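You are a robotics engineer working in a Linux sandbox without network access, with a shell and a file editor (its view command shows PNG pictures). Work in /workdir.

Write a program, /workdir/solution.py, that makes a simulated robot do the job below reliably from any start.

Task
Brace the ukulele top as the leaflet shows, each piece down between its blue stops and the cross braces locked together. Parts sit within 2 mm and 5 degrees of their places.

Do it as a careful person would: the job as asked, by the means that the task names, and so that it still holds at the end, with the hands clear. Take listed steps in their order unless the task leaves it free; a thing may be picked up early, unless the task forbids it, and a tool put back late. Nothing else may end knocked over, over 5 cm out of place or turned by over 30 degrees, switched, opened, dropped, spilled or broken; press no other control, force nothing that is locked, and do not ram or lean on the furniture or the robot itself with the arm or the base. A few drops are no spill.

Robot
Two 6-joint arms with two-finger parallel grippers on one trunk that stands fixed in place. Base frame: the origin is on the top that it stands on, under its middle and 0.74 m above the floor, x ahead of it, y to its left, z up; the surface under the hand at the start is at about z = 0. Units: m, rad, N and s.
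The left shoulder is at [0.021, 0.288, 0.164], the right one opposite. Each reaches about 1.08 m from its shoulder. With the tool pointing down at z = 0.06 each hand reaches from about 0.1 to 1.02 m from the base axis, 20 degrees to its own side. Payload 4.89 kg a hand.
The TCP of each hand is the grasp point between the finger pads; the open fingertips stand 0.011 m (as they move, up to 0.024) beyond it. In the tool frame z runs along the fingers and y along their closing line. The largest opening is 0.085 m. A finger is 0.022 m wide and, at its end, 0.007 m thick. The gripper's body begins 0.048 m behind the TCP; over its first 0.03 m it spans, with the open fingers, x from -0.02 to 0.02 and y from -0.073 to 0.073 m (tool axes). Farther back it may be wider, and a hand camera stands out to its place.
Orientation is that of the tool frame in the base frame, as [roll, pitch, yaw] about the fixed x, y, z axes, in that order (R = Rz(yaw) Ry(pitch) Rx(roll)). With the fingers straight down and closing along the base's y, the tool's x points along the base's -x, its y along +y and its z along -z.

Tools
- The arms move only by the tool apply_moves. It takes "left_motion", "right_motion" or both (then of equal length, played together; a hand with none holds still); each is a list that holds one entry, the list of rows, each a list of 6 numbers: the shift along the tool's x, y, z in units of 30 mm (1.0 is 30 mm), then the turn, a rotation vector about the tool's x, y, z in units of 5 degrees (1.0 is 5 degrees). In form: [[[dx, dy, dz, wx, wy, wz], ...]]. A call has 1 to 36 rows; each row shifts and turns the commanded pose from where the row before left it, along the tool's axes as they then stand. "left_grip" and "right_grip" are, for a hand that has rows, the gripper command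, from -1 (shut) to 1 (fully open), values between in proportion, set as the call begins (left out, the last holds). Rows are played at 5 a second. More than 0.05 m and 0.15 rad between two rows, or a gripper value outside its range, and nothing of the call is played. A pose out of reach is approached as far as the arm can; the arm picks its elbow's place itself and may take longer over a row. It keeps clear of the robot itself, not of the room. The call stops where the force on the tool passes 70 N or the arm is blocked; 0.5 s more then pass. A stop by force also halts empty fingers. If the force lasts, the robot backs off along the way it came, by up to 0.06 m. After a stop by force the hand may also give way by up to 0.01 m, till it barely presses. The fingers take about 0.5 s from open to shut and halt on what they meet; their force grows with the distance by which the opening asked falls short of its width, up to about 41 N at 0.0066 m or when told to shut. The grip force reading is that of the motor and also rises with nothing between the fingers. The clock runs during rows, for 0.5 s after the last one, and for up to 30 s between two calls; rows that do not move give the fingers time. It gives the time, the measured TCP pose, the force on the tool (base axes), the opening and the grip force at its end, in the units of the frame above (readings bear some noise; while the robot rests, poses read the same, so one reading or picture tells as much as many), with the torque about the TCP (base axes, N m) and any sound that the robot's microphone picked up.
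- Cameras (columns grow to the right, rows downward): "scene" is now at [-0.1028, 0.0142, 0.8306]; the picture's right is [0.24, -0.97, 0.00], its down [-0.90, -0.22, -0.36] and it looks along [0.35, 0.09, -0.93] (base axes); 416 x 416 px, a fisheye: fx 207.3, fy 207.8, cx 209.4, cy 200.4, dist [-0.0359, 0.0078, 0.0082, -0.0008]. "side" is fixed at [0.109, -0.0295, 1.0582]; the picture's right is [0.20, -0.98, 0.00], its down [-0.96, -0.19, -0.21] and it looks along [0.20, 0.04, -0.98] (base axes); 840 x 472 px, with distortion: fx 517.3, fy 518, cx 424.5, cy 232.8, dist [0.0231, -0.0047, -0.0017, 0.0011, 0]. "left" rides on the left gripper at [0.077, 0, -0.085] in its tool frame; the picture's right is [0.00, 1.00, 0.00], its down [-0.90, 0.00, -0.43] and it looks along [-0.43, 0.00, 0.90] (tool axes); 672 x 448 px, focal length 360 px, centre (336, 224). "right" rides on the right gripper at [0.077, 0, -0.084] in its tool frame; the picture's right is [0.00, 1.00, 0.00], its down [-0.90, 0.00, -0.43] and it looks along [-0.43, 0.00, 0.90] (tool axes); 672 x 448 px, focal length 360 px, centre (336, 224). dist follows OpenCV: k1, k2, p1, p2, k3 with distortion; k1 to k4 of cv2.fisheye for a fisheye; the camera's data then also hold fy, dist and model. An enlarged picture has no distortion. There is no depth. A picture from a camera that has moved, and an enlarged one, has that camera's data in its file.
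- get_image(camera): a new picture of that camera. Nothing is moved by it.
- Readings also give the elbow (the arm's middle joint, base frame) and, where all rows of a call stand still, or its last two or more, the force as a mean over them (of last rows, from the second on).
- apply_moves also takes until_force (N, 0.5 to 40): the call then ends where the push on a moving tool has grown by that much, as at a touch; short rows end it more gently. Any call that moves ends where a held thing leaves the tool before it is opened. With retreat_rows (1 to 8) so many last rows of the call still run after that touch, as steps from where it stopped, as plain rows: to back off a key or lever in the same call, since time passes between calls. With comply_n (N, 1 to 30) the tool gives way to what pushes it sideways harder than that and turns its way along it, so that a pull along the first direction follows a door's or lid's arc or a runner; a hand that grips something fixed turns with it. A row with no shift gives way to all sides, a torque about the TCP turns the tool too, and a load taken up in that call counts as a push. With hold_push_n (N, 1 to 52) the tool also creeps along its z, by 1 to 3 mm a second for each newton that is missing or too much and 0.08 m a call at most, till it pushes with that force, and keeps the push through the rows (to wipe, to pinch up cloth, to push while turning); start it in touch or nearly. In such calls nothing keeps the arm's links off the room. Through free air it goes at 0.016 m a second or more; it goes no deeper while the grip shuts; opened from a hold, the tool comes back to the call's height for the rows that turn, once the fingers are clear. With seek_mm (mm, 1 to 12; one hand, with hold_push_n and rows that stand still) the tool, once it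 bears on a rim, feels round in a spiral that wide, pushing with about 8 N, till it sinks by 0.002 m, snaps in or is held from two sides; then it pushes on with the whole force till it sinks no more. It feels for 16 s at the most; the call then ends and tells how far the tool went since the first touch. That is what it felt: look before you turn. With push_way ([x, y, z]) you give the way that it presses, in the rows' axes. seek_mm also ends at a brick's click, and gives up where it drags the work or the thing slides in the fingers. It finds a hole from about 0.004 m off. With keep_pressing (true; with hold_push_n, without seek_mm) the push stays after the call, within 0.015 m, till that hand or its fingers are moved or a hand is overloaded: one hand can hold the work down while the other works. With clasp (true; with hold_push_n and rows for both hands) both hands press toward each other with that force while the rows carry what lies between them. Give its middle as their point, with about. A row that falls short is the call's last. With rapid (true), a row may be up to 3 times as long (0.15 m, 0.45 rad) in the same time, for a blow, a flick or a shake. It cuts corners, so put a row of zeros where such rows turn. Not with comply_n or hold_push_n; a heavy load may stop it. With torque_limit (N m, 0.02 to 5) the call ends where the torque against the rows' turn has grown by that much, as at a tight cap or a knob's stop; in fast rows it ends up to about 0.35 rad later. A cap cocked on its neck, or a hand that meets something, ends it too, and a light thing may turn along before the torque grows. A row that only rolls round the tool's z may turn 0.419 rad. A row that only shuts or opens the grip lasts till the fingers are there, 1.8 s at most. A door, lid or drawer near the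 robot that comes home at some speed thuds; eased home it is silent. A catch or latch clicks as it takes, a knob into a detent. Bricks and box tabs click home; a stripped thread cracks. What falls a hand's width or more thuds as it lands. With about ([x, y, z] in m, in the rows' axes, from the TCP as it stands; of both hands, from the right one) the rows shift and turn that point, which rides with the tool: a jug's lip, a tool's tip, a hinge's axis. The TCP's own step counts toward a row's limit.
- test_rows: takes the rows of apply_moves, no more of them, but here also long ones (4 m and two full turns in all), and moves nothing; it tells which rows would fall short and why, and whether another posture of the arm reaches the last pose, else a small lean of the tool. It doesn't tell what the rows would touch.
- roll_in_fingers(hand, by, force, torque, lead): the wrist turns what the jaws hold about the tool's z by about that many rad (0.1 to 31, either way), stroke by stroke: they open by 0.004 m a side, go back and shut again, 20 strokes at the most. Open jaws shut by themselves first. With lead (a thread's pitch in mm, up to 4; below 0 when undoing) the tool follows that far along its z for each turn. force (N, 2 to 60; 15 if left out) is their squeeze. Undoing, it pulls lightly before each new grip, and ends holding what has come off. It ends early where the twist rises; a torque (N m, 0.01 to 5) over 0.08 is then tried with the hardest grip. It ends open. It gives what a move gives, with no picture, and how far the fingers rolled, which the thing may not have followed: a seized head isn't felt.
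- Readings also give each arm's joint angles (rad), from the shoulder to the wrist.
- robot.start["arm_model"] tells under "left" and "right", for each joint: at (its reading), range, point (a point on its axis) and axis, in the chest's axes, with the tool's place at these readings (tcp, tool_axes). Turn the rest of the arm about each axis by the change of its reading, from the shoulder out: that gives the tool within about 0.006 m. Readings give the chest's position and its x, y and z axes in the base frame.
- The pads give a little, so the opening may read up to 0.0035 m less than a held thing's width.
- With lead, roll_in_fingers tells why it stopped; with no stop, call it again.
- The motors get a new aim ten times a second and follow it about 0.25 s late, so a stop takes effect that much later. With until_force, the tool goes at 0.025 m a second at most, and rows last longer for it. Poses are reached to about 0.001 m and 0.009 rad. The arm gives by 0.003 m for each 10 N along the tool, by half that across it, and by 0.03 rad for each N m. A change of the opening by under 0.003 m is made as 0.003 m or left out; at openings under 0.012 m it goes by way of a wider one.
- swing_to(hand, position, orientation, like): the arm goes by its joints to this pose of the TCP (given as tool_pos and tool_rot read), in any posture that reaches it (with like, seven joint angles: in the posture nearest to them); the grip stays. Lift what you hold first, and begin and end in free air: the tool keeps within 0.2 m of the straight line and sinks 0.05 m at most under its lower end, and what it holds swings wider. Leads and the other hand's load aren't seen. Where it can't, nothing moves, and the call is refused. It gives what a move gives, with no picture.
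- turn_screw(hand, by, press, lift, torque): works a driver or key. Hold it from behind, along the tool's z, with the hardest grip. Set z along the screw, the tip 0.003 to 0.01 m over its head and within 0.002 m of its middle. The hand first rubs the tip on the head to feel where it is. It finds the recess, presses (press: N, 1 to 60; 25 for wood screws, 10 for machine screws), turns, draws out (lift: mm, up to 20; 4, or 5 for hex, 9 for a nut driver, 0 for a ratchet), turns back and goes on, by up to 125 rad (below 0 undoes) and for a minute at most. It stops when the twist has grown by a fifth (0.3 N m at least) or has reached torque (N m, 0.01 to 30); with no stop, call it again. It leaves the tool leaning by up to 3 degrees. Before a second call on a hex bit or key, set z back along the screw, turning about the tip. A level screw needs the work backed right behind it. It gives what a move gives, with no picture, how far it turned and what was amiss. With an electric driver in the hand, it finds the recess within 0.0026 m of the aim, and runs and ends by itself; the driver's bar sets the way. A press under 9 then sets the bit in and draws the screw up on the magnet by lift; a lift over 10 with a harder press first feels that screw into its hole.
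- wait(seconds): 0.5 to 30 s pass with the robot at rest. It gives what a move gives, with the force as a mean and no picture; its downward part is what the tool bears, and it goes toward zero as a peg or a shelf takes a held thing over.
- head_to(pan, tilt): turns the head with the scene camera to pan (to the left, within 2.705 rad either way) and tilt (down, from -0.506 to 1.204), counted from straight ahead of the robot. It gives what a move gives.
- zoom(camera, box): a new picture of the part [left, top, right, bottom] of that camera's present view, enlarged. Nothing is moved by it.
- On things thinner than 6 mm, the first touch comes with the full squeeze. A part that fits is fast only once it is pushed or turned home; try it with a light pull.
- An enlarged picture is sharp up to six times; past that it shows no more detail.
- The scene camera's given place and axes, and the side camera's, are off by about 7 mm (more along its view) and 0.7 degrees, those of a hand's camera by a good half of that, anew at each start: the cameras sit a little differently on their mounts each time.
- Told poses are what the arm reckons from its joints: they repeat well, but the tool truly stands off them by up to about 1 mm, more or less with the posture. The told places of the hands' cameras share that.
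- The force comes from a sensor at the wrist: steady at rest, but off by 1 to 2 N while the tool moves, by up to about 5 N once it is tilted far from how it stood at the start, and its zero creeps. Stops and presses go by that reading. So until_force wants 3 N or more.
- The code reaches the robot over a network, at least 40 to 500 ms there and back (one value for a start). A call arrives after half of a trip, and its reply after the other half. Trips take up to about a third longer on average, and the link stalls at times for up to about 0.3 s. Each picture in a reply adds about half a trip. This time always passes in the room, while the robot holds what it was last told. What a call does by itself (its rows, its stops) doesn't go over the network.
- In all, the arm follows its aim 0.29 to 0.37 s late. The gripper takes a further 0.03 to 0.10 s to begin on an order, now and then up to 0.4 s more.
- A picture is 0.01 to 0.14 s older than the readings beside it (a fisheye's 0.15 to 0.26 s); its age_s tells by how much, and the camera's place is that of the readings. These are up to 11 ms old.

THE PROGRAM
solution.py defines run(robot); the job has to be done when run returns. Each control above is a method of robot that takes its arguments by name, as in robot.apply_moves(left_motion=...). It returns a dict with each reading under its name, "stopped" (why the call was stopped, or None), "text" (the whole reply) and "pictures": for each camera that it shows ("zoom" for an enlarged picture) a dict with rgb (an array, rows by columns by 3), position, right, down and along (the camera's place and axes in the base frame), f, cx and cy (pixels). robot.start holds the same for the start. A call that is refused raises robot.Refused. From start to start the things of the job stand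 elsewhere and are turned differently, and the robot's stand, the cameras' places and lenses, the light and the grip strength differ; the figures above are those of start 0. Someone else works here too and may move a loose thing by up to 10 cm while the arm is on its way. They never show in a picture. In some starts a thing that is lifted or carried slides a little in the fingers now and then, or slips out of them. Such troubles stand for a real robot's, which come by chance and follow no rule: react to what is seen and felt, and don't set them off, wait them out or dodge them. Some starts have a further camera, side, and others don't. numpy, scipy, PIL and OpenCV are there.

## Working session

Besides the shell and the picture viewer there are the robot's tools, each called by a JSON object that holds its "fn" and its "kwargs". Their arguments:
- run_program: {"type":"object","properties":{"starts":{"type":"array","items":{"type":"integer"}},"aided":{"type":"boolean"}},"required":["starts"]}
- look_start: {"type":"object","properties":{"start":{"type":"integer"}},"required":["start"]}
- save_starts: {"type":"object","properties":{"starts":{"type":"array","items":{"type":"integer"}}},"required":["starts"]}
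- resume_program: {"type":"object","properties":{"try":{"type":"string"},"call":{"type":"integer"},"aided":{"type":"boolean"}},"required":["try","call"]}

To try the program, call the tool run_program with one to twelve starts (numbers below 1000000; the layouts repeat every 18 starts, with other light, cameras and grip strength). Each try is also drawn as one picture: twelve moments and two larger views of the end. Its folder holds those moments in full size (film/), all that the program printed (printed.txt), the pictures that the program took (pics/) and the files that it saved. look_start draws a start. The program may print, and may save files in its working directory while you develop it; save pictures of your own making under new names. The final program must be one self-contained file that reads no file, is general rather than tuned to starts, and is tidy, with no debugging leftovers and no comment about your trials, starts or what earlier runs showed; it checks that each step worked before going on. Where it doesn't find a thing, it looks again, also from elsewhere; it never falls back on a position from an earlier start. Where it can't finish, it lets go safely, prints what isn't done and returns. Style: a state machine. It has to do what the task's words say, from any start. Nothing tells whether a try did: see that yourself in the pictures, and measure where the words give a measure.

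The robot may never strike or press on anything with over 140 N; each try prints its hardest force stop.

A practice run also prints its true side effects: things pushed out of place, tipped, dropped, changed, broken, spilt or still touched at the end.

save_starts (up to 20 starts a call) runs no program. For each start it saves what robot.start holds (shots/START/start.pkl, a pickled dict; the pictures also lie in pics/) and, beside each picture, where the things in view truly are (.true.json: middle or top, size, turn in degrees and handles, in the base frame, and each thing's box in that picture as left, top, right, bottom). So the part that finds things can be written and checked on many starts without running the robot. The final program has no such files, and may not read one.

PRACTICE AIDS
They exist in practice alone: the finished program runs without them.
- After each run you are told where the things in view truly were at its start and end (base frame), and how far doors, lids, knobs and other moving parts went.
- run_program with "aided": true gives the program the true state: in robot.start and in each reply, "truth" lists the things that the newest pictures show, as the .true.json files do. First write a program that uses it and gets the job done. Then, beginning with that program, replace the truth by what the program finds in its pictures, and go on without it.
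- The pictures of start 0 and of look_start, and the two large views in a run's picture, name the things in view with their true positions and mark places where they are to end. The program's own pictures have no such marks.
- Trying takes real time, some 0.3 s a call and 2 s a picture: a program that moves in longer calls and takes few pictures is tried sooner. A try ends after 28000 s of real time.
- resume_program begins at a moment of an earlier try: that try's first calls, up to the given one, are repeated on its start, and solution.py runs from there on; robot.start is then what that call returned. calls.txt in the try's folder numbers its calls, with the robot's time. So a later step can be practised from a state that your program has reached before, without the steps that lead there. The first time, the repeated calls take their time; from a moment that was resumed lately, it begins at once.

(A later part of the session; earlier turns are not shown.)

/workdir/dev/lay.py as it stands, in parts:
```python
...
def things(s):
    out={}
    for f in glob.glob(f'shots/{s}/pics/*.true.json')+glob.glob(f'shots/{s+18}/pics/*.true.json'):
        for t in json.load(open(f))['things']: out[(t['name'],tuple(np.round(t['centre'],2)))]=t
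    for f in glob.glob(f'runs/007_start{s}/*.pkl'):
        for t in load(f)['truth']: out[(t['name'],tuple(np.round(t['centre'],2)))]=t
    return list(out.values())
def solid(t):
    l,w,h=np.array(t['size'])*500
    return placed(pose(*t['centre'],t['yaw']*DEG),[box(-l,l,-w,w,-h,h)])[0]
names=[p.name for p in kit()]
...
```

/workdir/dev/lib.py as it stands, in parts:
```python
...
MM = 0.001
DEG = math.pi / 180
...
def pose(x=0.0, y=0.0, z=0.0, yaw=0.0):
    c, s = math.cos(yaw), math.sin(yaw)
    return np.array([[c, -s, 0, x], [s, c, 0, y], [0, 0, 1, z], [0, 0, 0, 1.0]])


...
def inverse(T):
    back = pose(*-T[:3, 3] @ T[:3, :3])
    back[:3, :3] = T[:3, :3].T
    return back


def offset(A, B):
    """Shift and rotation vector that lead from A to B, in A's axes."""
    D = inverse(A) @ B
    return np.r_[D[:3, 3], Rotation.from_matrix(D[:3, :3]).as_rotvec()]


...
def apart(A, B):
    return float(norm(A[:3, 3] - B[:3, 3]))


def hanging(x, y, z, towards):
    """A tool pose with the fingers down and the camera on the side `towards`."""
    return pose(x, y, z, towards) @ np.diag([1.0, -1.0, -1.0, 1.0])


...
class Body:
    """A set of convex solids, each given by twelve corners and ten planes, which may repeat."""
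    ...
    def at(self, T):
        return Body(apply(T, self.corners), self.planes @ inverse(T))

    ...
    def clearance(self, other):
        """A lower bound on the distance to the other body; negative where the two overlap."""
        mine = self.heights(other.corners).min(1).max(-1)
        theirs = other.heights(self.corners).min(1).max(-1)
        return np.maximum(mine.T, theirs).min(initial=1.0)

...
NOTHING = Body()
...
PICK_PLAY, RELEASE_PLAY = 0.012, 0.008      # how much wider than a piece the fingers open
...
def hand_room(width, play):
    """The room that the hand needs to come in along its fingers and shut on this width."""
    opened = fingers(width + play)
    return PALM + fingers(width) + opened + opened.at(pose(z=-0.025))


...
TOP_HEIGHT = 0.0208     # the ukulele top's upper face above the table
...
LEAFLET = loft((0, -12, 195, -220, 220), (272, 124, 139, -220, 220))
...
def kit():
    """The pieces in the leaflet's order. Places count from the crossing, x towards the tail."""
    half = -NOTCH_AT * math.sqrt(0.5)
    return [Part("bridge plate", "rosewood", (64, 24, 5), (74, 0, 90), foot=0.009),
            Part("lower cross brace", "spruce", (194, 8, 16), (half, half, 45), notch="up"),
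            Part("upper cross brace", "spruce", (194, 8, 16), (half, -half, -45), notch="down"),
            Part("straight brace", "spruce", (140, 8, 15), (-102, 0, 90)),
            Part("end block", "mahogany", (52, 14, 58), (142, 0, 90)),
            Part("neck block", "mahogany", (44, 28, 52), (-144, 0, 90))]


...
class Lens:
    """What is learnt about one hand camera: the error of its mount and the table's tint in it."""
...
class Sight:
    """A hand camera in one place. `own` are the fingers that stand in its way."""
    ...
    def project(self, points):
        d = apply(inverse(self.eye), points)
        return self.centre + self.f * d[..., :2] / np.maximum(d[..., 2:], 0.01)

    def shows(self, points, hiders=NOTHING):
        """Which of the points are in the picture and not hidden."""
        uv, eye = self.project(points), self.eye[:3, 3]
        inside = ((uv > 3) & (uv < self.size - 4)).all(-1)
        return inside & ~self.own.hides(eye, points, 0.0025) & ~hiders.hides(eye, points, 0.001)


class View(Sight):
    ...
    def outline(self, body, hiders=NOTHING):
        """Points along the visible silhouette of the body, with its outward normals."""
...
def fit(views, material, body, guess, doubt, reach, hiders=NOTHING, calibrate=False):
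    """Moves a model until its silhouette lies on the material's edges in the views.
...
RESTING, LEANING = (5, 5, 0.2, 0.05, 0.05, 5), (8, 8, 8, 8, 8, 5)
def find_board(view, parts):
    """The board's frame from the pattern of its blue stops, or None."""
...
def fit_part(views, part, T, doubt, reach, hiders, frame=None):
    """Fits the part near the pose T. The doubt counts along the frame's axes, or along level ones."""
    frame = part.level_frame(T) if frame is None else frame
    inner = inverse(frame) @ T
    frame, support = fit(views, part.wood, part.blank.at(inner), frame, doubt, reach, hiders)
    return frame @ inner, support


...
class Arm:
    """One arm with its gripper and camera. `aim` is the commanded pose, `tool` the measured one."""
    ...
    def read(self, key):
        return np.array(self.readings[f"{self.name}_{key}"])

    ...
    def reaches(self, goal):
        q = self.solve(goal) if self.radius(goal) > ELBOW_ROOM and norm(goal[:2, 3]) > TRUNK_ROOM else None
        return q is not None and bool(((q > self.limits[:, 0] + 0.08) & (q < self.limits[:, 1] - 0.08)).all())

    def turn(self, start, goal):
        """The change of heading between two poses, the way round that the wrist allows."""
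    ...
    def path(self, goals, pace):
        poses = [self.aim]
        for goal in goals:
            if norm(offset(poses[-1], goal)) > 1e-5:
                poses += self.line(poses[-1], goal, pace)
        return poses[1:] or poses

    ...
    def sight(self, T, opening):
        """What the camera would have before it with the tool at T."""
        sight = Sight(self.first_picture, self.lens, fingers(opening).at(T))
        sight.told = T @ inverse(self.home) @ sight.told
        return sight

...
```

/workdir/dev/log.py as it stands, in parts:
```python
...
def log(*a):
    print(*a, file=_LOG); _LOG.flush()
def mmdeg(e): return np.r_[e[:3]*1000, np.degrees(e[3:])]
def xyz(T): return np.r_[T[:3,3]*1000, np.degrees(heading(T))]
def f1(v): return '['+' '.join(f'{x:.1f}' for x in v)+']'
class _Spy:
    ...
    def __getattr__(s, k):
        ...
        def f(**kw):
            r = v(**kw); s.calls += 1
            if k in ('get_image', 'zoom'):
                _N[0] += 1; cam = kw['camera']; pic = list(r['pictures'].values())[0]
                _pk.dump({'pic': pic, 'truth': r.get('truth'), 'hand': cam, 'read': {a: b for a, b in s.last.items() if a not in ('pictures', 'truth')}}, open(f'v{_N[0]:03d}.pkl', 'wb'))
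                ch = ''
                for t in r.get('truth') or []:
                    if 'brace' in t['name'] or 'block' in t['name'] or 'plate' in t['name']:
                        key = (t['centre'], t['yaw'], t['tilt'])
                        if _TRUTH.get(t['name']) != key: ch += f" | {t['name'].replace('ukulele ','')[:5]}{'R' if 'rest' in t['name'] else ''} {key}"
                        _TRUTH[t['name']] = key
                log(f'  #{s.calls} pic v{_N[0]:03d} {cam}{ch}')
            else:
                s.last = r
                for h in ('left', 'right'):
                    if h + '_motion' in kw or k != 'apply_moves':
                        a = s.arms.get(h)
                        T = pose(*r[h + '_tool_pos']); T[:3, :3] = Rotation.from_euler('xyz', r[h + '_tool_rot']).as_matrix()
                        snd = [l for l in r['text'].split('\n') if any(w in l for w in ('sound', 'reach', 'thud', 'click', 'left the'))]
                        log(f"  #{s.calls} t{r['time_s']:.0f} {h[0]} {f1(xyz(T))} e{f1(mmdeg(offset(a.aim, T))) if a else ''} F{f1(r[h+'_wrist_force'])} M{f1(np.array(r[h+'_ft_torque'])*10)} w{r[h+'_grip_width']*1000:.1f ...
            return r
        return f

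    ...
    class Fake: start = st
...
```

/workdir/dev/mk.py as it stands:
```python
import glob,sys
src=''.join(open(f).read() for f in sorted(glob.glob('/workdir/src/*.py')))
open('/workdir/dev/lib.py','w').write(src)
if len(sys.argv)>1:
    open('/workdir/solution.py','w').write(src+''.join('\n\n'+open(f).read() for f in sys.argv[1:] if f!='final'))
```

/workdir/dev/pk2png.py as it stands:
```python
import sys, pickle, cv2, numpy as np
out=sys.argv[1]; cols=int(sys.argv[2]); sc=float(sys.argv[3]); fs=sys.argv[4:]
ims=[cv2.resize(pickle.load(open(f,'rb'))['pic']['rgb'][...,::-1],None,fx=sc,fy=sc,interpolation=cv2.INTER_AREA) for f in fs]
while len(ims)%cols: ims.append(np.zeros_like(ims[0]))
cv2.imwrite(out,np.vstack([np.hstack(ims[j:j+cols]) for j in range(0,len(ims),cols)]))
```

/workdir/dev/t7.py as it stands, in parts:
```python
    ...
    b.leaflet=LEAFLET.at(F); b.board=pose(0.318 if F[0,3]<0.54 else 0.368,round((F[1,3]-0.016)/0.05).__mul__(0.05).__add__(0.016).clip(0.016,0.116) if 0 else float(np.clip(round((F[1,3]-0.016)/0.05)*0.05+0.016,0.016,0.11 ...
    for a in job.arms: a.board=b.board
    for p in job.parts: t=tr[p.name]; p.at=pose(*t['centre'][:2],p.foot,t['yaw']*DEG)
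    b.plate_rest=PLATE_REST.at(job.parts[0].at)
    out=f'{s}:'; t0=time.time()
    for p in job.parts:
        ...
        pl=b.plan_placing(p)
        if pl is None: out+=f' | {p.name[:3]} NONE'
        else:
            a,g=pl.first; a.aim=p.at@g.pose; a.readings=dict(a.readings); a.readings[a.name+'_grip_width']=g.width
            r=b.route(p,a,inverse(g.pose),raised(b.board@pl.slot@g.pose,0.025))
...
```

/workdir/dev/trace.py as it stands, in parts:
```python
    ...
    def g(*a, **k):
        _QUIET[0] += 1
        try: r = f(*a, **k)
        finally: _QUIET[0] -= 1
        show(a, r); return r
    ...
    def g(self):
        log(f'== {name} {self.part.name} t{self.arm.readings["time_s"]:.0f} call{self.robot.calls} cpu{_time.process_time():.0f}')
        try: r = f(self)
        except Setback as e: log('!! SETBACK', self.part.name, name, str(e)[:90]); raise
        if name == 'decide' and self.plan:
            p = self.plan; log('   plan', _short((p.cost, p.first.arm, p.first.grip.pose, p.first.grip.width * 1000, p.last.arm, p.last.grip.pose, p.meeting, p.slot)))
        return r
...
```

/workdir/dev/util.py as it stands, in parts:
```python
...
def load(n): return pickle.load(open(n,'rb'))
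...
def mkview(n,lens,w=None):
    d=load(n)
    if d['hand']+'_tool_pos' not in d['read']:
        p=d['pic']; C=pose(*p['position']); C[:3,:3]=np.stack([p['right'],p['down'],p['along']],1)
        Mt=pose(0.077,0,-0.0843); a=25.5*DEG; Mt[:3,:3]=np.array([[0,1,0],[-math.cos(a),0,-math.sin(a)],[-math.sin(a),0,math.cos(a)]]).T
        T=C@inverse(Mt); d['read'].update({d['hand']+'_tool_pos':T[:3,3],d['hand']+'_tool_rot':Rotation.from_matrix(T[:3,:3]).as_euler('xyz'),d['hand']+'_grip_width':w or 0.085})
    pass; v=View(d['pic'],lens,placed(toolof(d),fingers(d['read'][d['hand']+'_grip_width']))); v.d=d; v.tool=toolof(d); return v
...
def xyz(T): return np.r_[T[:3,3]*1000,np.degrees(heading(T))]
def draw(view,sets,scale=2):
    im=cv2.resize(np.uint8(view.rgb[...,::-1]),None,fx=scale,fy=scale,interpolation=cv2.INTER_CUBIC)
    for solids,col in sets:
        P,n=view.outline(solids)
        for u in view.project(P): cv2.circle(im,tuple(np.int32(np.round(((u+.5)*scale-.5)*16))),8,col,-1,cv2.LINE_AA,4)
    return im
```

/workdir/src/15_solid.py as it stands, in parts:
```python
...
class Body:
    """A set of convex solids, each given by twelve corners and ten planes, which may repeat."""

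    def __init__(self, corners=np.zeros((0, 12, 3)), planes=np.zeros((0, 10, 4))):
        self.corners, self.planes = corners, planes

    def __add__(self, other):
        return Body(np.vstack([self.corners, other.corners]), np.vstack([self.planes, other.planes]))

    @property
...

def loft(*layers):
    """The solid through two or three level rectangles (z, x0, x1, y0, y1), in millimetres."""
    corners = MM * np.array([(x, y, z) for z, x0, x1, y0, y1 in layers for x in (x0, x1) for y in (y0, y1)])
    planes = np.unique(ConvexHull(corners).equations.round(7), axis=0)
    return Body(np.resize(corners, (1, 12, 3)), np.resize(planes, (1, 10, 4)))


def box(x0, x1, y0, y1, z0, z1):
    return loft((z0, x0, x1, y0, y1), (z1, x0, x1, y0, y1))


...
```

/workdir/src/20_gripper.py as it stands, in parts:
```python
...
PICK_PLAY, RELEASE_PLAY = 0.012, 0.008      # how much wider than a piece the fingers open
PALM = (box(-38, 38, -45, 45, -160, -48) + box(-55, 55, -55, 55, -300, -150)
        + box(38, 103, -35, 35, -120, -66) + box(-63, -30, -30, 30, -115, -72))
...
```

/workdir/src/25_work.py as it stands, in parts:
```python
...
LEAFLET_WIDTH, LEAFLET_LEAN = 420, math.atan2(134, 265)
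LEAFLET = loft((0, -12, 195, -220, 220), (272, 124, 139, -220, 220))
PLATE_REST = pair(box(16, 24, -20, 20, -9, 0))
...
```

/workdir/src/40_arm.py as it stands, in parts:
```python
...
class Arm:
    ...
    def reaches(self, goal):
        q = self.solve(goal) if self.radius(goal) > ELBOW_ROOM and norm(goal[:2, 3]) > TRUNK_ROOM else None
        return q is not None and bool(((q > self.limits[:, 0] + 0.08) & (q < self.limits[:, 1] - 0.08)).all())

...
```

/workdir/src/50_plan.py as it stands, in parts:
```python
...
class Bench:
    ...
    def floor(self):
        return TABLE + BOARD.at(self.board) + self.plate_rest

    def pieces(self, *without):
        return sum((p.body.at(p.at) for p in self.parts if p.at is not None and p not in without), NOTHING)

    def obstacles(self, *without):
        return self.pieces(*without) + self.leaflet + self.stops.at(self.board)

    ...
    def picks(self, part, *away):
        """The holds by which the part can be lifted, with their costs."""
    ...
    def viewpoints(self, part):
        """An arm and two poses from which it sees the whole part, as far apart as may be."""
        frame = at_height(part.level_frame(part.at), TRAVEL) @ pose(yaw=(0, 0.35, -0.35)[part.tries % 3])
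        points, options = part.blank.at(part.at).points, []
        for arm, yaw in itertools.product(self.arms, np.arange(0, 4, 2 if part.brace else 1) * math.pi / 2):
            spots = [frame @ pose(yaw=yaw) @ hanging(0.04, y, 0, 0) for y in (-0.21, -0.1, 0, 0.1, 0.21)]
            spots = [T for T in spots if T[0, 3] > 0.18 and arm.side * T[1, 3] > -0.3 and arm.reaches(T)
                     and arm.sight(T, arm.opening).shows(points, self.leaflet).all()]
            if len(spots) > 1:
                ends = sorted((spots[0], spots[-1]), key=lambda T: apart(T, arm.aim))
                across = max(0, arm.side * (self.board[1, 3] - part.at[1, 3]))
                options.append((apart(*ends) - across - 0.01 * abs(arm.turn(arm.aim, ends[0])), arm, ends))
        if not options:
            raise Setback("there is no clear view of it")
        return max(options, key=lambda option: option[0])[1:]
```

```bash
cd /workdir && python3 - <<'E'
s=open('src/50_plan.py').read()
a=s.index("            spots = [frame @ pose(yaw=yaw) @ hanging(0.04"); b=s.index("        if not options:")
s=s[:a]+'''            spots = []
            for y in (-0.21, -0.1, 0, 0.1, 0.21):
                row = (frame @ pose(yaw=yaw) @ hanging(x, y, 0, 0) for x in (0.04, 0.1, 0.16, 0.22))
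                row = (T for T in row if T[0, 3] > 0.18 and arm.side * T[1, 3] > -0.3
                       and arm.sight(T, arm.opening).shows(points, self.leaflet).all() and arm.reaches(T))
                spots += itertools.islice(row, 1)
            if len(spots) > 1:
                ends = sorted((spots[0], spots[-1]), key=lambda T: apart(T, arm.aim))
                across = max(0, arm.side * (self.board[1, 3] - part.at[1, 3]))
                far = sum(apart(T, frame) for T in ends)
                options.append((apart(*ends) - across - 0.5 * far - 0.01 * abs(arm.turn(arm.aim, ends[0])), arm, ends))
'''+s[b:]
open('src/50_plan.py','w').write(s)
s=open('dev/t7.py').read()
s=s.replace("    for a in job.arms: a.board=b.board","""    v=Sight.__new__(View); pic=Fake.start['pictures']['left']
    if s<12:
        l=Lens(); mkview(f'runs/007_start{s}/left_zone0.pkl',l); B=find_board(mkview(f'runs/007_start{s}/left_board1.pkl',l),job.parts)
        b.board=pose(round((B[0,3]-.018)/.05)*.05+.018,round((B[1,3]-.016)/.05)*.05+.016,TOP_HEIGHT,-90*DEG)
    for a in job.arms: a.board=b.board""")
s=s.replace("if pl is None: out+=f' | {p.name[:3]} NONE'","""if pl is None:
            r=[(hand_room(g.width,PICK_PLAY).at(p.at@g.pose).clearance(b.obstacles(p)),hand_room(g.width,PICK_PLAY).at(p.at@g.pose).clearance(b.floor()),g.width) for g in p.grips if (p.at@g.pose)[2,2]<-.9 and g.width<.03]
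            out+=f' | {p.name[:3]} NONE {np.array(max(r))*1000} picks{len(list(b.picks(p)))} slot{p.body.at(b.board@p.place).clearance(b.pieces(p)):.3f}'""")
s=s.replace("out=f'{s}:'","out=f'{s} {b.board[:2,3]}:'")
open('dev/t7.py','w').write(s)
E
python3 dev/mk.py dev/log.py dev/trace.py && python3 dev/t7.py
```

```text
Traceback (most recent call last):
  File "/workdir/dev/t7.py", line 12, in <module>
    l=Lens(); mkview(f'runs/007_start{s}/left_zone0.pkl',l); B=find_board(mkview(f'runs/007_start{s}/left_board1.pkl',l),job.parts)
              ~~~~~~^^^^^^^^^^^^^^^^^^^^^^^^^^^^^^^^^^^^^^^
  File "/workdir/dev/util.py", line 14, in mkview
    pass; v=View(d['pic'],lens,placed(toolof(d),fingers(d['read'][d['hand']+'_grip_width']))); v.d=d; v.tool=toolof(d); return v
                               ^^^^^^
NameError: name 'placed' is not defined
```

```bash
cd /workdir && sed -i "s/placed(toolof(d),fingers(d\['read'\]\[d\['hand'\]+'_grip_width'\]))/fingers(float(np.clip(d['read'][d['hand']+'_grip_width'],0,.085))).at(toolof(d))/" dev/util.py && sed -i "s/return placed(pose(\*t\['centre'\],t\['yaw'\]\*DEG),\[box(-l,l,-w,w,-h,h)\])\[0\]/return box(-l,l,-w,w,-h,h).at(pose(*t['centre'],t['yaw']*DEG))/" dev/lay.py && python3 dev/t7.py
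```

```text
0 [0.32 0.02]: | bri l42 l 0.5 x0 w24 h46 | low r21 r 1.2 x18 w8 h46 | upp r32 l 4.0 x-45 w8 h54 | str r42 r 0.6 x0 w8 h54v | end l42 l 0.3 x0 w14 h54 | nec l21 r 3.0 x0 w28 h46 2.9
1 [0.37 0.12]: | bri l42 l 0.5 x0 w24 h46 | low r42 r 0.6 x18 w8 h46 | upp r42 r 0.8 x18 w8 h54 | str r42 r 0.6 x0 w8 h54 | end l42 l 0.3 x0 w14 h54 | nec NONE [-3.09 30.   28.  ] picks0 slot0.024 2.1
2 [0.32 0.12]: | bri l42 l 0.4 x0 w24 h46 | low r31 r 0.5 x18 w8 h46 | upp r32 r 0.8 x18 w8 h54 | str r31 r 0.6 x0 w8 h54 | end l42 l 0.7 x0 w52 h46 | nec l32 r 3.8 x0 w28 h46 1.6
3 [0.37 0.07]: | bri NONE [ 1.32  5.   24.  ] picks0 slot0.118 | low r42 r 0.6 x18 w8 h46 | upp r42 r 0.5 x18 w8 h54 | str r42 r 0.7 x0 w8 h54 | end l42 l 0.3 x0 w14 h54 | nec l44 l 0.4 x0 w28 h46 2.5
4 [0.37 0.07]: | bri l42 l 0.4 x0 w24 h46 | low r42 r 0.6 x18 w8 h46 | upp r42 r 0.8 x18 w8 h54 | str r42 r 0.5 x0 w8 h54v | end l42 l 0.3 x0 w14 h54 | nec l44 r 2.9 x0 w28 h46 2.5
5 [0.37 0.07]: | bri NONE [-7.23  5.   24.  ] picks0 slot0.109 | low r42 r 0.6 x18 w8 h46 | upp r42 r 0.7 x18 w8 h54 | str r42 r 0.6 x0 w8 h54v | end l42 l 0.4 x0 w14 h54 | nec l22 l 0.4 x0 w28 h54 1.8
6 [0.37 0.07]: | bri NONE [-8.75  1.2  24.  ] picks0 slot0.132 | low r42 r 0.6 x18 w8 h46 | upp r42 r 0.8 x18 w8 h54 | str r42 r 0.7 x0 w8 h54 | end l42 l 0.4 x0 w14 h54 | nec l42 l 0.3 x0 w28 h46 1.7
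7 [0.37 0.02]: | bri l42 l 0.4 x0 w24 h46 | low r42 r 0.6 x18 w8 h46 | upp r42 l 3.7 x18 w8 h54 | str r42 r 1.3 x-8 w8 h70v | end l42 l 0.4 x0 w14 h54 | nec l31 l 1.0 x8 w28 h46 1.7
8 [0.37 0.02]: | bri l42 l 0.4 x0 w24 h46 | low r42 r 0.9 x-45 w8 h46 | upp r42 r 0.8 x18 w8 h54 | str r42 r 0.7 x0 w8 h54 | end l42 l 0.3 x0 w14 h54 | nec l21 r 2.8 x0 w28 h46 1.8
9 [0.37 0.07]: | bri l42 l 0.4 x0 w24 h46 | low r42 r 0.6 x18 w8 h46 | upp r42 r 0.8 x18 w8 h54 | str r42 r 1.4 x-18 w8 h62v | end l42 l 0.4 x0 w14 h54 | nec l42 l 0.3 x0 w28 h46 1.8
10 [0.32 0.12]: | bri l42 r 2.9 x0 w24 h46 | low r31 r 0.6 x18 w8 h46 | upp r31 r 0.7 x18 w8 h54 | str r42 r 0.5 x0 w8 h54v | end l42 l 0.4 x0 w14 h54 | nec l31 l 0.5 x0 w44 h46 1.6
11 [0.37 0.07]: | bri l42 l 0.4 x0 w24 h46 | low r42 r 2.2 x18 w8 h46 | upp r42 l 3.8 x18 w8 h54 | str r42 r 0.5 x0 w8 h54 | end l42 l 0.4 x0 w14 h54 | nec l42 l 0.5 x0 w28 h46 2.1
12 [0.37 0.12]: | bri l42 l 0.5 x0 w24 h46 | low r42 r 0.8 x18 w8 h46 | upp r42 r 0.8 x18 w8 h54 | str r42 r 0.6 x0 w8 h54v | end l42 l 0.3 x0 w14 h54 | nec l42 l 0.6 x0 w44 h46 1.9
13 [0.37 0.12]: | bri l42 l 0.4 x0 w24 h46 | low r31 r 0.6 x18 w8 h46 | upp r42 l 4.4 x18 w8 h54 | str r42 r 0.5 x0 w8 h54 | end l42 l 0.4 x0 w14 h54 | nec l42 l 0.4 x0 w28 h46 2.4
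14 [0.37 0.12]: | bri l42 l 0.5 x0 w24 h46 | low r31 r 0.6 x18 w8 h46 | upp r42 r 0.8 x18 w8 h54 | str r42 r 0.7 x0 w8 h54 | end l42 l 0.3 x0 w14 h54 | nec l31 l 0.4 x0 w28 h46 2.4
15 [0.37 0.02]: | bri l42 r 3.5 x0 w24 h46 | low r22 r 0.6 x18 w8 h46 | upp r42 r 0.8 x18 w8 h54 | str r44 r 0.6 x0 w8 h54 | end l42 l 0.3 x0 w14 h54 | nec l42 l 0.3 x0 w28 h46 1.9
16 [0.37 0.02]: | bri l42 l 0.5 x0 w24 h46 | low NONE [ 26.35 -11.8    8.  ] picks0 slot0.017 | upp r42 l 3.2 x18 w8 h54 | str r42 r 0.7 x0 w8 h54 | end l42 l 0.3 x0 w14 h54 | nec l44 l 0.4 x0 w28 h46 2.0
17 [0.37 0.12]: | bri l42 l 0.4 x0 w24 h46 | low r42 r 0.6 x18 w8 h46 | upp r31 r 0.5 x18 w8 h54 | str r42 r 0.6 x0 w8 h54 | end l42 l 0.4 x0 w14 h54 | nec l42 r 2.0 x0 w28 h46 1.8
```

```bash
cd /workdir && cat > dev/q2.py <<'E'
from lay import *
th=things(1); tr={t['name'].replace('ukulele ',''):t for t in th}
leaf=min([t for t in th if t['name']=='leaflet'],key=lambda t:abs(t['centre'][1])); print(leaf, tr['neck block'])
F=pose(*leaf['centre'][:2],0,(leaf['yaw']+180)%180*DEG-90*DEG)@pose(-0.0965+0.007)
L=LEAFLET.at(F); p=kit()[5]; t=tr[p.name]; p.at=pose(*t['centre'][:2],0,t['yaw']*DEG)
print(xyz(inverse(F)@p.at))
for g in p.grips:
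    T=p.at@g.pose
    if T[2,2]<-.9:
        H=hand_room(g.width,PICK_PLAY).at(T)
        print(xyz(inverse(F)@T),g.width,[round(Body(H.corners[i:i+1],H.planes[i:i+1]).clearance(L)*1000) for i in range(16)])
E
python3 dev/q2.py | cut -c1-200; python3 dev/pk2png.py view/a.png 2 1 runs/007_start1/left_zone0.pkl runs/007_start1/left_zone1.pkl
```

```text
{'name': 'leaflet', 'centre': [0.684, 0.02, 0.133], 'size': [0.42, 0.193, 0.265], 'yaw': -86.0, 'tilt': 0, 'foot_top_z': [0.0, 0.265]} {'name': 'ukulele neck block', 'centre': [0.602, 0.281, 0.026], '
[ 25.91 266.08   0.   -27.  ]
[ 25.91 266.08  53.31 -27.  ] 0.028 [-11, -9, -32, 34, 22, 17, -11, 54, 54, 41, 17, 11, -8, 59, 59, 41]
[ 33.03 262.45  53.31 -27.  ] 0.028 [-15, -16, -35, 29, 19, 13, -17, 50, 50, 38, 13, 8, -14, 55, 55, 38]
[ 18.78 269.72  53.31 -27.  ] 0.028 [-8, -3, -28, 40, 26, 20, -4, 57, 57, 45, 21, 15, -1, 63, 63, 45]
[ 41.94 257.91  53.31 -27.  ] 0.028 [-19, -23, -40, 25, 14, 8, -25, 45, 45, 33, 9, 3, -22, 51, 51, 33]
[  9.87 274.26  53.31 -27.  ] 0.028 [-3, 5, -24, 48, 31, 25, 4, 62, 62, 50, 25, 19, 7, 67, 67, 50]
[ 25.91 266.08  51.57  63.  ] 0.044 [-8, -10, 64, 10, 23, 20, -5, 46, 46, 35, 20, 17, -5, 49, 49, 39]
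[ 29.54 273.21  51.57  63.  ] 0.044 [-1, -13, 71, 6, 30, 27, 2, 53, 53, 38, 28, 25, 2, 56, 56, 39]
[ 22.27 258.96  51.57  63.  ] 0.044 [-15, -7, 57, 13, 16, 13, -12, 39, 39, 32, 13, 10, -12, 42, 42, 39]
[ 25.91 266.08  53.31 153.  ] 0.028 [-11, -9, 36, -9, 54, 54, 41, 22, 17, -11, 59, 59, 41, 17, 11, -8]
[ 18.78 269.72  53.31 153.  ] 0.028 [-8, -3, 42, -6, 57, 57, 45, 26, 20, -4, 63, 63, 45, 21, 15, -1]
[ 33.03 262.45  53.31 153.  ] 0.028 [-15, -16, 29, -13, 50, 50, 38, 19, 13, -17, 55, 55, 38, 13, 8, -14]
[  9.87 274.26  53.31 153.  ] 0.028 [-3, 5, 50, -1, 62, 62, 50, 31, 25, 4, 67, 67, 50, 25, 19, 7]
[ 41.94 257.91  53.31 153.  ] 0.028 [-19, -23, 24, -17, 45, 45, 33, 14, 8, -25, 51, 51, 33, 9, 3, -22]
[  25.91  266.08   51.57 -117.  ] 0.044 [-8, -10, 6, 59, 46, 46, 35, 23, 20, -5, 49, 49, 39, 20, 17, -5]
[  22.27  258.96   51.57 -117.  ] 0.044 [-15, -7, 9, 52, 39, 39, 32, 16, 13, -12, 42, 42, 39, 13, 10, -12]
[  29.54  273.21   51.57 -117.  ] 0.044 [-1, -13, 3, 66, 53, 53, 38, 30, 27, 2, 56, 56, 39, 28, 25, 2]
```

View /workdir/view/a.png

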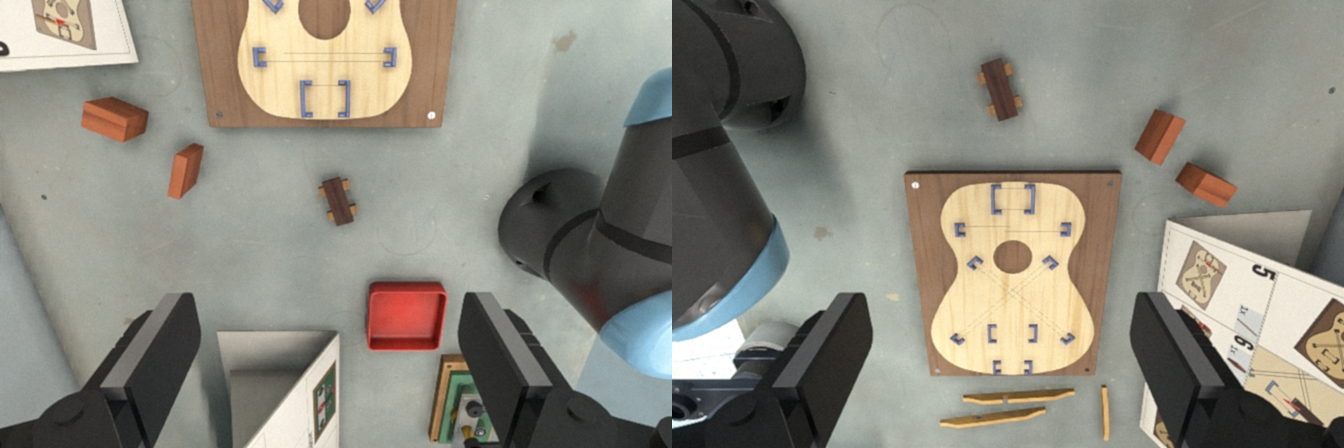

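```bash
cd /workdir && python3 - <<'E'
s=open('src/15_solid.py').read()
s=s.replace("twelve corners","sixteen corners").replace("(0, 12, 3)","(0, 16, 3)")
a=s.index("def loft("); b=s.index("def box(")
s=s[:a]+'''def hull(corners):
    """The solid round these corners, which are given in millimetres."""
    corners = MM * np.array(corners, float)
    planes = np.unique(ConvexHull(corners).equations.round(7), axis=0)
    return Body(np.resize(corners, (1, 16, 3)), np.resize(planes, (1, 10, 4)))


def loft(*layers):
    """The solid through two or three level rectangles (z, x0, x1, y0, y1)."""
    return hull([(x, y, z) for z, x0, x1, y0, y1 in layers for x in (x0, x1) for y in (y0, y1)])


def pillar(rx, ry, z0, z1):
    """An eight-sided prism round an ellipse with these radii."""
    return hull([(sx * rx * a, sy * ry * b, z) for sx in (1, -1) for sy in (1, -1)
                 for a, b in ((1, 0.45), (0.45, 1)) for z in (z0, z1)])


'''+s[b:]
open('src/15_solid.py','w').write(s)
s=open('src/20_gripper.py').read()
s=s.replace("box(-38, 38, -45, 45, -160, -48) + box(-55, 55, -55, 55, -300, -150)","pillar(38, 45, -160, -48) + pillar(46, 46, -300, -150)")
open('src/20_gripper.py','w').write(s)
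s=open('src/25_work.py').read()
s=s.replace("loft((0, -12, 195, -220, 220), (272, 124, 139, -220, 220))","loft((0, -10, 193, -215, 215), (270, 126, 137, -215, 215))")
open('src/25_work.py','w').write(s)
s=open('src/40_arm.py').read()
s=s.replace("self.limits[:, 0] + 0.08","self.limits[:, 0] + 0.05").replace("self.limits[:, 1] - 0.08","self.limits[:, 1] - 0.05")
open('src/40_arm.py','w').write(s)
E
python3 dev/mk.py dev/log.py dev/trace.py && python3 dev/t7.py | head -7 | cut -c1-250
cat > dev/sm.sh <<'E'
#!/bin/bash
# summary of a run's log
grep -v '^  #[0-9]* t[0-9]' $1/log.txt | grep -v 'pic v[0-9]* [a-z]*$' | cut -c1-${2:-210}
E
chmod +x dev/sm.sh
```

```text
0 [0.32 0.02]: | bri l42 l 0.5 x0 w24 h46 | low r21 r 1.2 x18 w8 h46 | upp r32 l 4.0 x-45 w8 h54 | str r42 r 0.6 x0 w8 h54v | end l42 l 0.3 x0 w14 h54 | nec l21 r 3.0 x0 w28 h46 2.1
1 [0.37 0.12]: | bri l42 l 0.5 x0 w24 h46 | low r42 r 0.6 x18 w8 h46 | upp r42 r 0.8 x18 w8 h54 | str r42 r 0.6 x0 w8 h54 | end l42 l 0.3 x0 w14 h54 | nec l42 l 1.4 x0 w44 h46 1.7
2 [0.32 0.12]: | bri l42 l 0.4 x0 w24 h46 | low r31 r 0.5 x18 w8 h46 | upp r44 r 0.8 x18 w8 h54 | str r31 r 0.6 x0 w8 h54 | end l42 l 0.4 x0 w14 h46 | nec l32 r 3.8 x0 w28 h46 1.7
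3 [0.37 0.07]: | bri NONE [ 1.32  5.   24.  ] picks0 slot0.118 | low r42 r 0.6 x18 w8 h46 | upp r42 r 0.5 x18 w8 h54 | str r42 r 0.7 x0 w8 h54 | end l42 l 0.3 x0 w14 h54 | nec l44 l 0.4 x0 w28 h46 1.9
4 [0.37 0.07]: | bri l42 l 0.4 x0 w24 h46 | low r42 r 0.6 x18 w8 h46 | upp r42 r 0.8 x18 w8 h54 | str r42 r 0.5 x0 w8 h54v | end l42 l 0.3 x0 w14 h54 | nec l44 r 2.9 x0 w28 h46 2.0
5 [0.37 0.07]: | bri NONE [-7.23  5.   24.  ] picks0 slot0.109 | low r42 r 0.6 x18 w8 h46 | upp r42 r 0.7 x18 w8 h54 | str r42 r 0.6 x0 w8 h54v | end l42 l 0.4 x0 w14 h54 | nec l22 l 0.4 x0 w28 h54 1.8
6 [0.37 0.07]: | bri NONE [-8.75  1.2  24.  ] picks0 slot0.132 | low r42 r 0.6 x18 w8 h46 | upp r42 r 0.8 x18 w8 h54 | str r42 r 0.7 x0 w8 h54 | end l42 l 0.4 x0 w14 h54 | nec l42 l 0.3 x0 w28 h46 1.8
```

{"fn": "run_program", "kwargs": {"starts": [1], "aided": true}}

```text
start 1: the program ran to its end; ended at 622 s after 235 calls; force stops 0; side effects: none; picture: runs/014_start1/film.png
truly, at the start (base frame, m): lower cross brace middle [0.379, -0.112, 0.008], turned 5.0 degrees; upper cross brace middle [0.332, -0.168, 0.008], turned 10.0 degrees; straight brace middle [0.535, -0.162, 0.008], turned 98.0 degrees; bridge plate middle [0.353, 0.387, 0.012], turned -73.0 degrees; ukulele neck block middle [0.602, 0.281, 0.026], turned -23.0 degrees; ukulele end block middle [0.533, 0.339, 0.029], turned -110.0 degrees; leaflet middle [0.684, 0.02, 0.133], turned -86.0 degrees; wing nut middle [0.418, -0.29, 0.009], turned -54.0 degrees; wing nut middle [0.368, -0.29, 0.009], turned -66.0 degrees; bridge plate rest middle [0.353, 0.387, 0.005], turned -73.0 degrees; wing nut middle [0.318, -0.29, 0.009], turned -78.0 degrees; wing nut middle [0.268, -0.29, 0.009],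 turned -90.0 degrees
truly, at the end (base frame, m): lower cross brace middle [0.379, -0.112, 0.008], turned 5.0 degrees; upper cross brace middle [0.332, -0.168, 0.008], turned 10.0 degrees; straight brace middle [0.535, -0.162, 0.008], turned 98.0 degrees; bridge plate middle [0.364, 0.391, 0.012], turned -73.0 degrees; ukulele neck block middle [0.602, 0.281, 0.026], turned -23.0 degrees; ukulele end block middle [0.533, 0.339, 0.029], turned -110.0 degrees; truss rod middle [0.465, -0.52, 0.017], turned -90.0 degrees; drilled fretboard middle [0.528, -0.52, 0.015], turned -90.0 degrees; fretboard rest middle [0.503, -0.52, 0.006], turned -90.0 degrees; bridge plate rest middle [0.353, 0.388, 0.005], turned -73.0 degrees; leaflet middle [0.692, -0.68, 0.133], turned -90.0 degrees; scrap tray middle [0.253, 0.57, 0.015], turned -90.0 degrees; wing nut middle [0.418, -0.29, 0.009], turned -54.0 degrees; wing nut middle [0.368, -0.29, 0.009], turned -66.0 degrees; leaflet middle [0.447, 0.82, 0.133], turned -90.0 degrees; wing nut middle [0.318, -0.29, 0.009], turned -78.0 degrees
bridge plate, study: it is not where it was seen
bridge plate, pick: the fingers did not shut on it
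bridge plate, study: it is not where it was seen
bridge plate, study: it is not where it was seen
bridge plate, study: it is not where it was seen
bridge plate, study: it is not where it was seen
bridge plate, study: it is not where it was seen
bridge plate, study: it is not where it was seen
bridge plate, study: it is not where it was seen
bridge plate, study: it is not where it was seen
bridge plate, study: it is not where it was seen
bridge plate, study: it is not where it was seen
bridge plate, study: it is not where it was seen
bridge plate, study: it is not where it was seen
Not in place: bridge plate, lower cross brace, upper cross brace, straight brace, end block, neck block
```

```bash
cd /workdir && dev/sm.sh runs/014_start1 | head -70; sed -n '/== pick/,/== recover/p' runs/014_start1/log.txt | head -14 | cut -c1-200
```

```text
== survey bridge plate t0 call0 cpu0
  #3 pic v001 right | lower ([0.379, -0.112, 0.008], 5.0, 0) | upper ([0.332, -0.168, 0.008], 10.0, 0) | strai ([0.535, -0.162, 0.008], 98.0, 0) | bridg ([0.353, 0.387, 0.012], -73.0, 0) | neck  ([0.602, 0.281,
    fit stop [-0.4 -2.7 -0.0 -0.0 0.0 -0.1] 0.99
    fit stop [-0.1 0.4 -0.0 -0.0 -0.0 -0.1] 1.00
   sight lower cross brace [331.7 -166.5 -0.0 10.0]^0
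   sight upper cross brace None
   sight straight brace None
    fit stop [-0.1 -3.6 0.0 -0.0 -0.0 0.1] 1.00
    fit stop [-0.1 -0.2 0.0 0.0 0.0 0.3] 1.00
   sight bridge plate [351.9 387.1 9.0 107.9]^0
   sight end block [532.5 340.2 -0.0 68.8]^0
   sight neck block [600.8 281.5 -0.0 158.6]^0
== choose bridge plate t63 call20 cpu10
== search bridge plate t63 call20 cpu10
   sight upper cross brace None
   sight straight brace None
== choose bridge plate t70 call22 cpu10
== search bridge plate t70 call22 cpu10
   sight upper cross brace None
   sight straight brace None
== choose bridge plate t74 call24 cpu11
== search bridge plate t74 call24 cpu11
   sight upper cross brace None
   sight straight brace None
== choose bridge plate t82 call27 cpu16
== search bridge plate t82 call27 cpu16
   sight upper cross brace None
   sight straight brace [353.7 -165.0 -0.0 12.3]^0
== choose bridge plate t95 call30 cpu20
== search bridge plate t95 call30 cpu20
   sight upper cross brace [381.2 -111.7 -0.0 4.6]^0
== choose bridge plate t106 call33 cpu23
== study bridge plate t106 call33 cpu23
   measure bridge plate ([350.9 385.8 9.0 108.1]^0 0.50)
!! SETBACK bridge plate study it is not where it was seen
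== recover bridge plate t133 call39 cpu24
== choose bridge plate t133 call39 cpu24
== search bridge plate t133 call39 cpu24
== choose bridge plate t133 call39 cpu24
== search bridge plate t133 call39 cpu24
   sight bridge plate [352.3 386.5 9.0 107.7]^0
== choose bridge plate t137 call41 cpu24
== study bridge plate t137 call41 cpu24
   measure bridge plate ([351.6 385.9 10.4 107.6]^14 0.64)
== decide bridge plate t151 call46 cpu24
   plan (3.43 right [0.0 0.0 24.8 180.0]^180 24.00 right [0.0 0.0 24.8 180.0]^180 None [74.0 0.0 0.0 -90.0]^0)
== pick bridge plate t151 call46 cpu25
    fit rosewood [1.3 -1.1 -0.0 0.0 0.0 -0.3] 0.73
!! SETBACK bridge plate pick the fingers did not shut on it
== recover bridge plate t171 call52 cpu25
== choose bridge plate t174 call53 cpu25
== search bridge plate t174 call53 cpu25
== choose bridge plate t174 call53 cpu25
== search bridge plate t174 call53 cpu25
  #56 pic v021 left | bridg ([0.364, 0.391, 0.012], -73.0, 0) | bridgR ([0.353, 0.388, 0.005], -73.0, 0)
   sight bridge plate [362.8 390.0 9.0 107.2]^0
== choose bridge plate t186 call56 cpu25
== study bridge plate t186 call56 cpu25
   measure bridge plate ([363.2 390.5 9.0 109.9]^0 0.49)
!! SETBACK bridge plate study it is not where it was seen
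== recover bridge plate t196 call60 cpu26
== choose bridge plate t196 call60 cpu26
== search bridge plate t196 call60 cpu26
   sight bridge plate None
== choose bridge plate t199 call62 cpu26
== search bridge plate t199 call62 cpu26
   sight bridge plate None
== choose bridge plate t204 call64 cpu26
== search bridge plate t204 call64 cpu26
   sight bridge plate None
== pick bridge plate t151 call46 cpu25
  #47 t157 l [451.0 499.0 359.4 179.8] e[-128.6 -356.9 -29.4 0.3 -0.1 127.9] F[-0.4 -0.2 0.8] M[0.3 -0.8 0.0] w85.2 g0 
  #48 t165 r [325.0 377.1 121.6 -72.5] e[125.0 877.1 238.4 9.8 -14.0 -106.8] F[0.5 0.2 -0.4] M[-0.1 0.6 0.1] w36.5 g0 
  #49 pic v020 right
    fit rosewood [1.3 -1.1 -0.0 0.0 0.0 -0.3] 0.73
  #50 t167 r [339.8 383.2 67.4 -72.5] e[-1.4 -2.5 56.6 0.2 0.1 0.0] F[-0.2 0.3 -0.4] M[-0.4 -0.4 0.0] w36.5 g0 
  #51 t170 r [347.5 385.5 34.2 -72.5] e[0.3 -0.9 34.2 0.2 0.0 -0.3] F[-0.6 0.9 -0.4] M[-1.3 -0.9 -0.3] w36.5 g0 
  #52 t171 r [347.5 385.6 36.2 -73.0] e[0.2 -1.5 -1.5 0.4 0.1 0.2] F[-0.1 -0.1 2.7] M[-0.6 -0.3 -0.2] w0.0 g30 
!! SETBACK bridge plate pick the fingers did not shut on it
== recover bridge plate t171 call52 cpu25
```

```bash
cd /workdir && python3 dev/pk2png.py view/a.png 3 0.8 runs/014_start1/v0{01,02,12,15,16,19}.pkl; grep -n "pic v01[0-9]" runs/014_start1/log.txt | cut -c1-60
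```

```text
35:  #22 pic v010 left
41:  #24 pic v011 left
48:  #27 pic v012 right
55:  #30 pic v013 left
62:  #33 pic v014 right
68:  #36 pic v015 left
71:  #39 pic v016 left
80:  #41 pic v017 left
86:  #44 pic v018 left
88:  #46 pic v019 left
```

View /workdir/view/a.png

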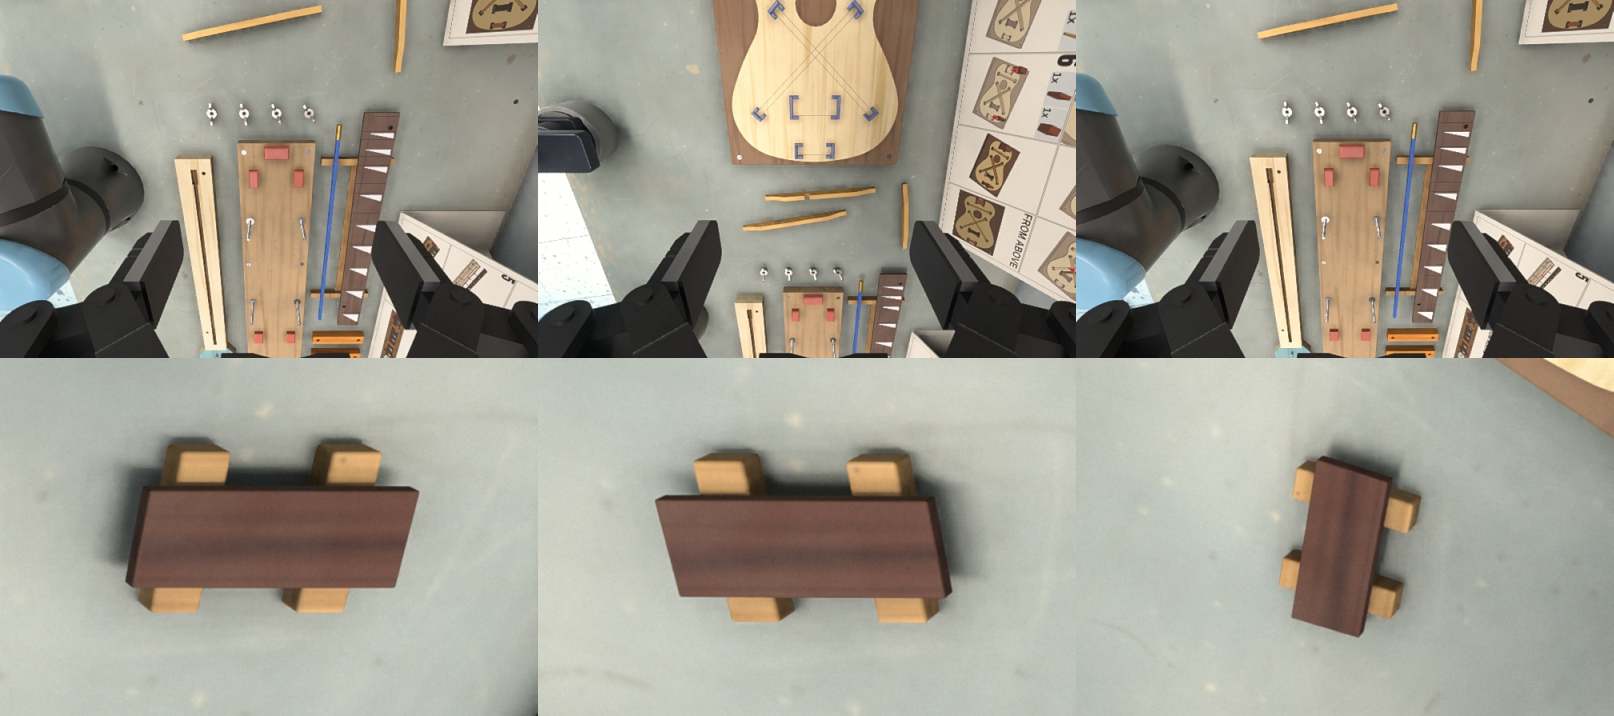

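```bash
cd /workdir && python3 - <<'E'
s=open('dev/log.py').read()
s=s.replace("'hand': cam,","'hand': cam, 'lens': {n: (a.lens.mount, a.lens.tint, a.board) for n, a in s.arms.items()},")
a=s.index("                for h in ('left', 'right'):"); b=s.index("            return r\n")
s=s[:a]+s[b:]
s+='''
_play = Arm.play
def _play2(self, path, opening=None, **o):
    try: return _play(self, path, opening, **o)
    finally:
        r = self.readings; h = self.name
        snd = [l for l in r['text'].split('\\n') if any(w in l for w in ('sound', 'reach', 'thud', 'click'))]
        log(f"  #{self.robot.calls} t{r['time_s']:.0f} {h[0]} {f1(xyz(self.tool))} e{f1(mmdeg(offset(path[-1], self.tool)))} F{f1(r[h+'_wrist_force'])} M{f1(np.array(r[h+'_ft_torque'])*10)} w{r[h+'_grip_width']*1000:.1f} g{r[h+'_grip_force']:.0f}", (r['stopped'] or '')[:60].replace('stopped in ',''), *[x[:150] for x in snd])
Arm.play = _play2
'''
open('dev/log.py','w').write(s)
s=open('dev/util.py').read()
a=s.index('def draw(')
s=s[:a]+'''def draw(view,sets,scale=2):
    im=cv2.resize(np.uint8(view.rgb[...,::-1]),None,fx=scale,fy=scale,interpolation=cv2.INTER_CUBIC)
    for body,col in sets:
        P,n=view.outline(body)
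        for u in view.project(P): cv2.circle(im,tuple(np.int32(np.round(((u+.5)*scale-.5)*16))),12,col,-1,cv2.LINE_AA,4)
    return im
def V(run,n,late=None):
    import glob
    f=f'runs/{run}/v{n:03d}.pkl'; d=load(f); l=Lens()
    l.mount,l.tint,B=load(sorted(glob.glob(f'runs/{run}/v*.pkl'))[-1])['lens'][d['hand']]
    v=mkview(f,l); v.board=B; return v
def truthpose(v,p):
    t=[t for t in v.d['truth'] if t['name'].endswith(p.name)][0]
    return pose(*t['centre'][:2],t['centre'][2]-p.size[2]/2,t['yaw']*DEG)
def mapim(v,m): return np.uint8(255*np.dstack([v.maps[m]]*3))
'''
open('dev/util.py','w').write(s)
E
cat > dev/q3.py <<'E'
from util import *
parts=kit(); stops=sum((p.stops for p in parts),NOTHING); R='runs/014_start1/'
l=Lens(); mkview(R+'v006.pkl',l); W=[mkview(R+f'v00{i}.pkl',l) for i in (7,8,9)]
B=find_board(W[0],parts)
for some,reach in ((W[:2],.012),(W,.004)): B,s=fit(some,'stop',stops,B,(10,10,.3,.05,.05,3),reach,calibrate=True)
print(xyz(B),s,mmdeg(offset(pose(),l.mount)))
p=parts[0]; ims=[]
for ns in ((15,16),(18,19)):
    vs=[mkview(R+f'v{n:03d}.pkl',l) for n in ns]; T0=truthpose(vs[0],p); p.at=T0
    T,s=fit_part(vs,p,T0,LEANING,.012,NOTHING); print(mmdeg(offset(T0,T)),s)
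    for v in vs:
        print([ (mmdeg(offset(T0,x[0])),x[1]) for x in [fit_part([v],p,T0,RESTING,.004,NOTHING)]])
        ims.append(np.vstack([draw(v,[(p.body.at(T),(0,255,0))],1),mapim(v,p.wood)]))
cv2.imwrite('view/a.png',cv2.resize(np.hstack(ims),None,fx=.65,fy=.65,interpolation=cv2.INTER_AREA))
E
python3 dev/q3.py
```

```text
[367.16 116.02  20.82 -89.75] 1.0 [ 1.67 -1.59  1.95 -0.2   0.34 -0.24]
[ 0.7  -1.94  0.51 -0.41 -0.15  1.11] 0.5232558139534884
[(array([ 1.05, -0.45, -0.12,  0.  ,  0.01,  0.61]), np.float64(1.0))]
[(array([ 0.27, -2.49, -0.13,  0.  , -0.02,  0.9 ]), np.float64(0.9767441860465116))]
[ 0.59 -1.59  0.99 14.35  0.31  0.57] 0.7777777777777778
[(array([ 0.65, -1.31, -0.06,  0.01,  0.  ,  0.71]), np.float64(1.0))]
[(array([-1.7 , -1.8 , -0.11, -0.  , -0.01,  0.53]), np.float64(1.0))]
```

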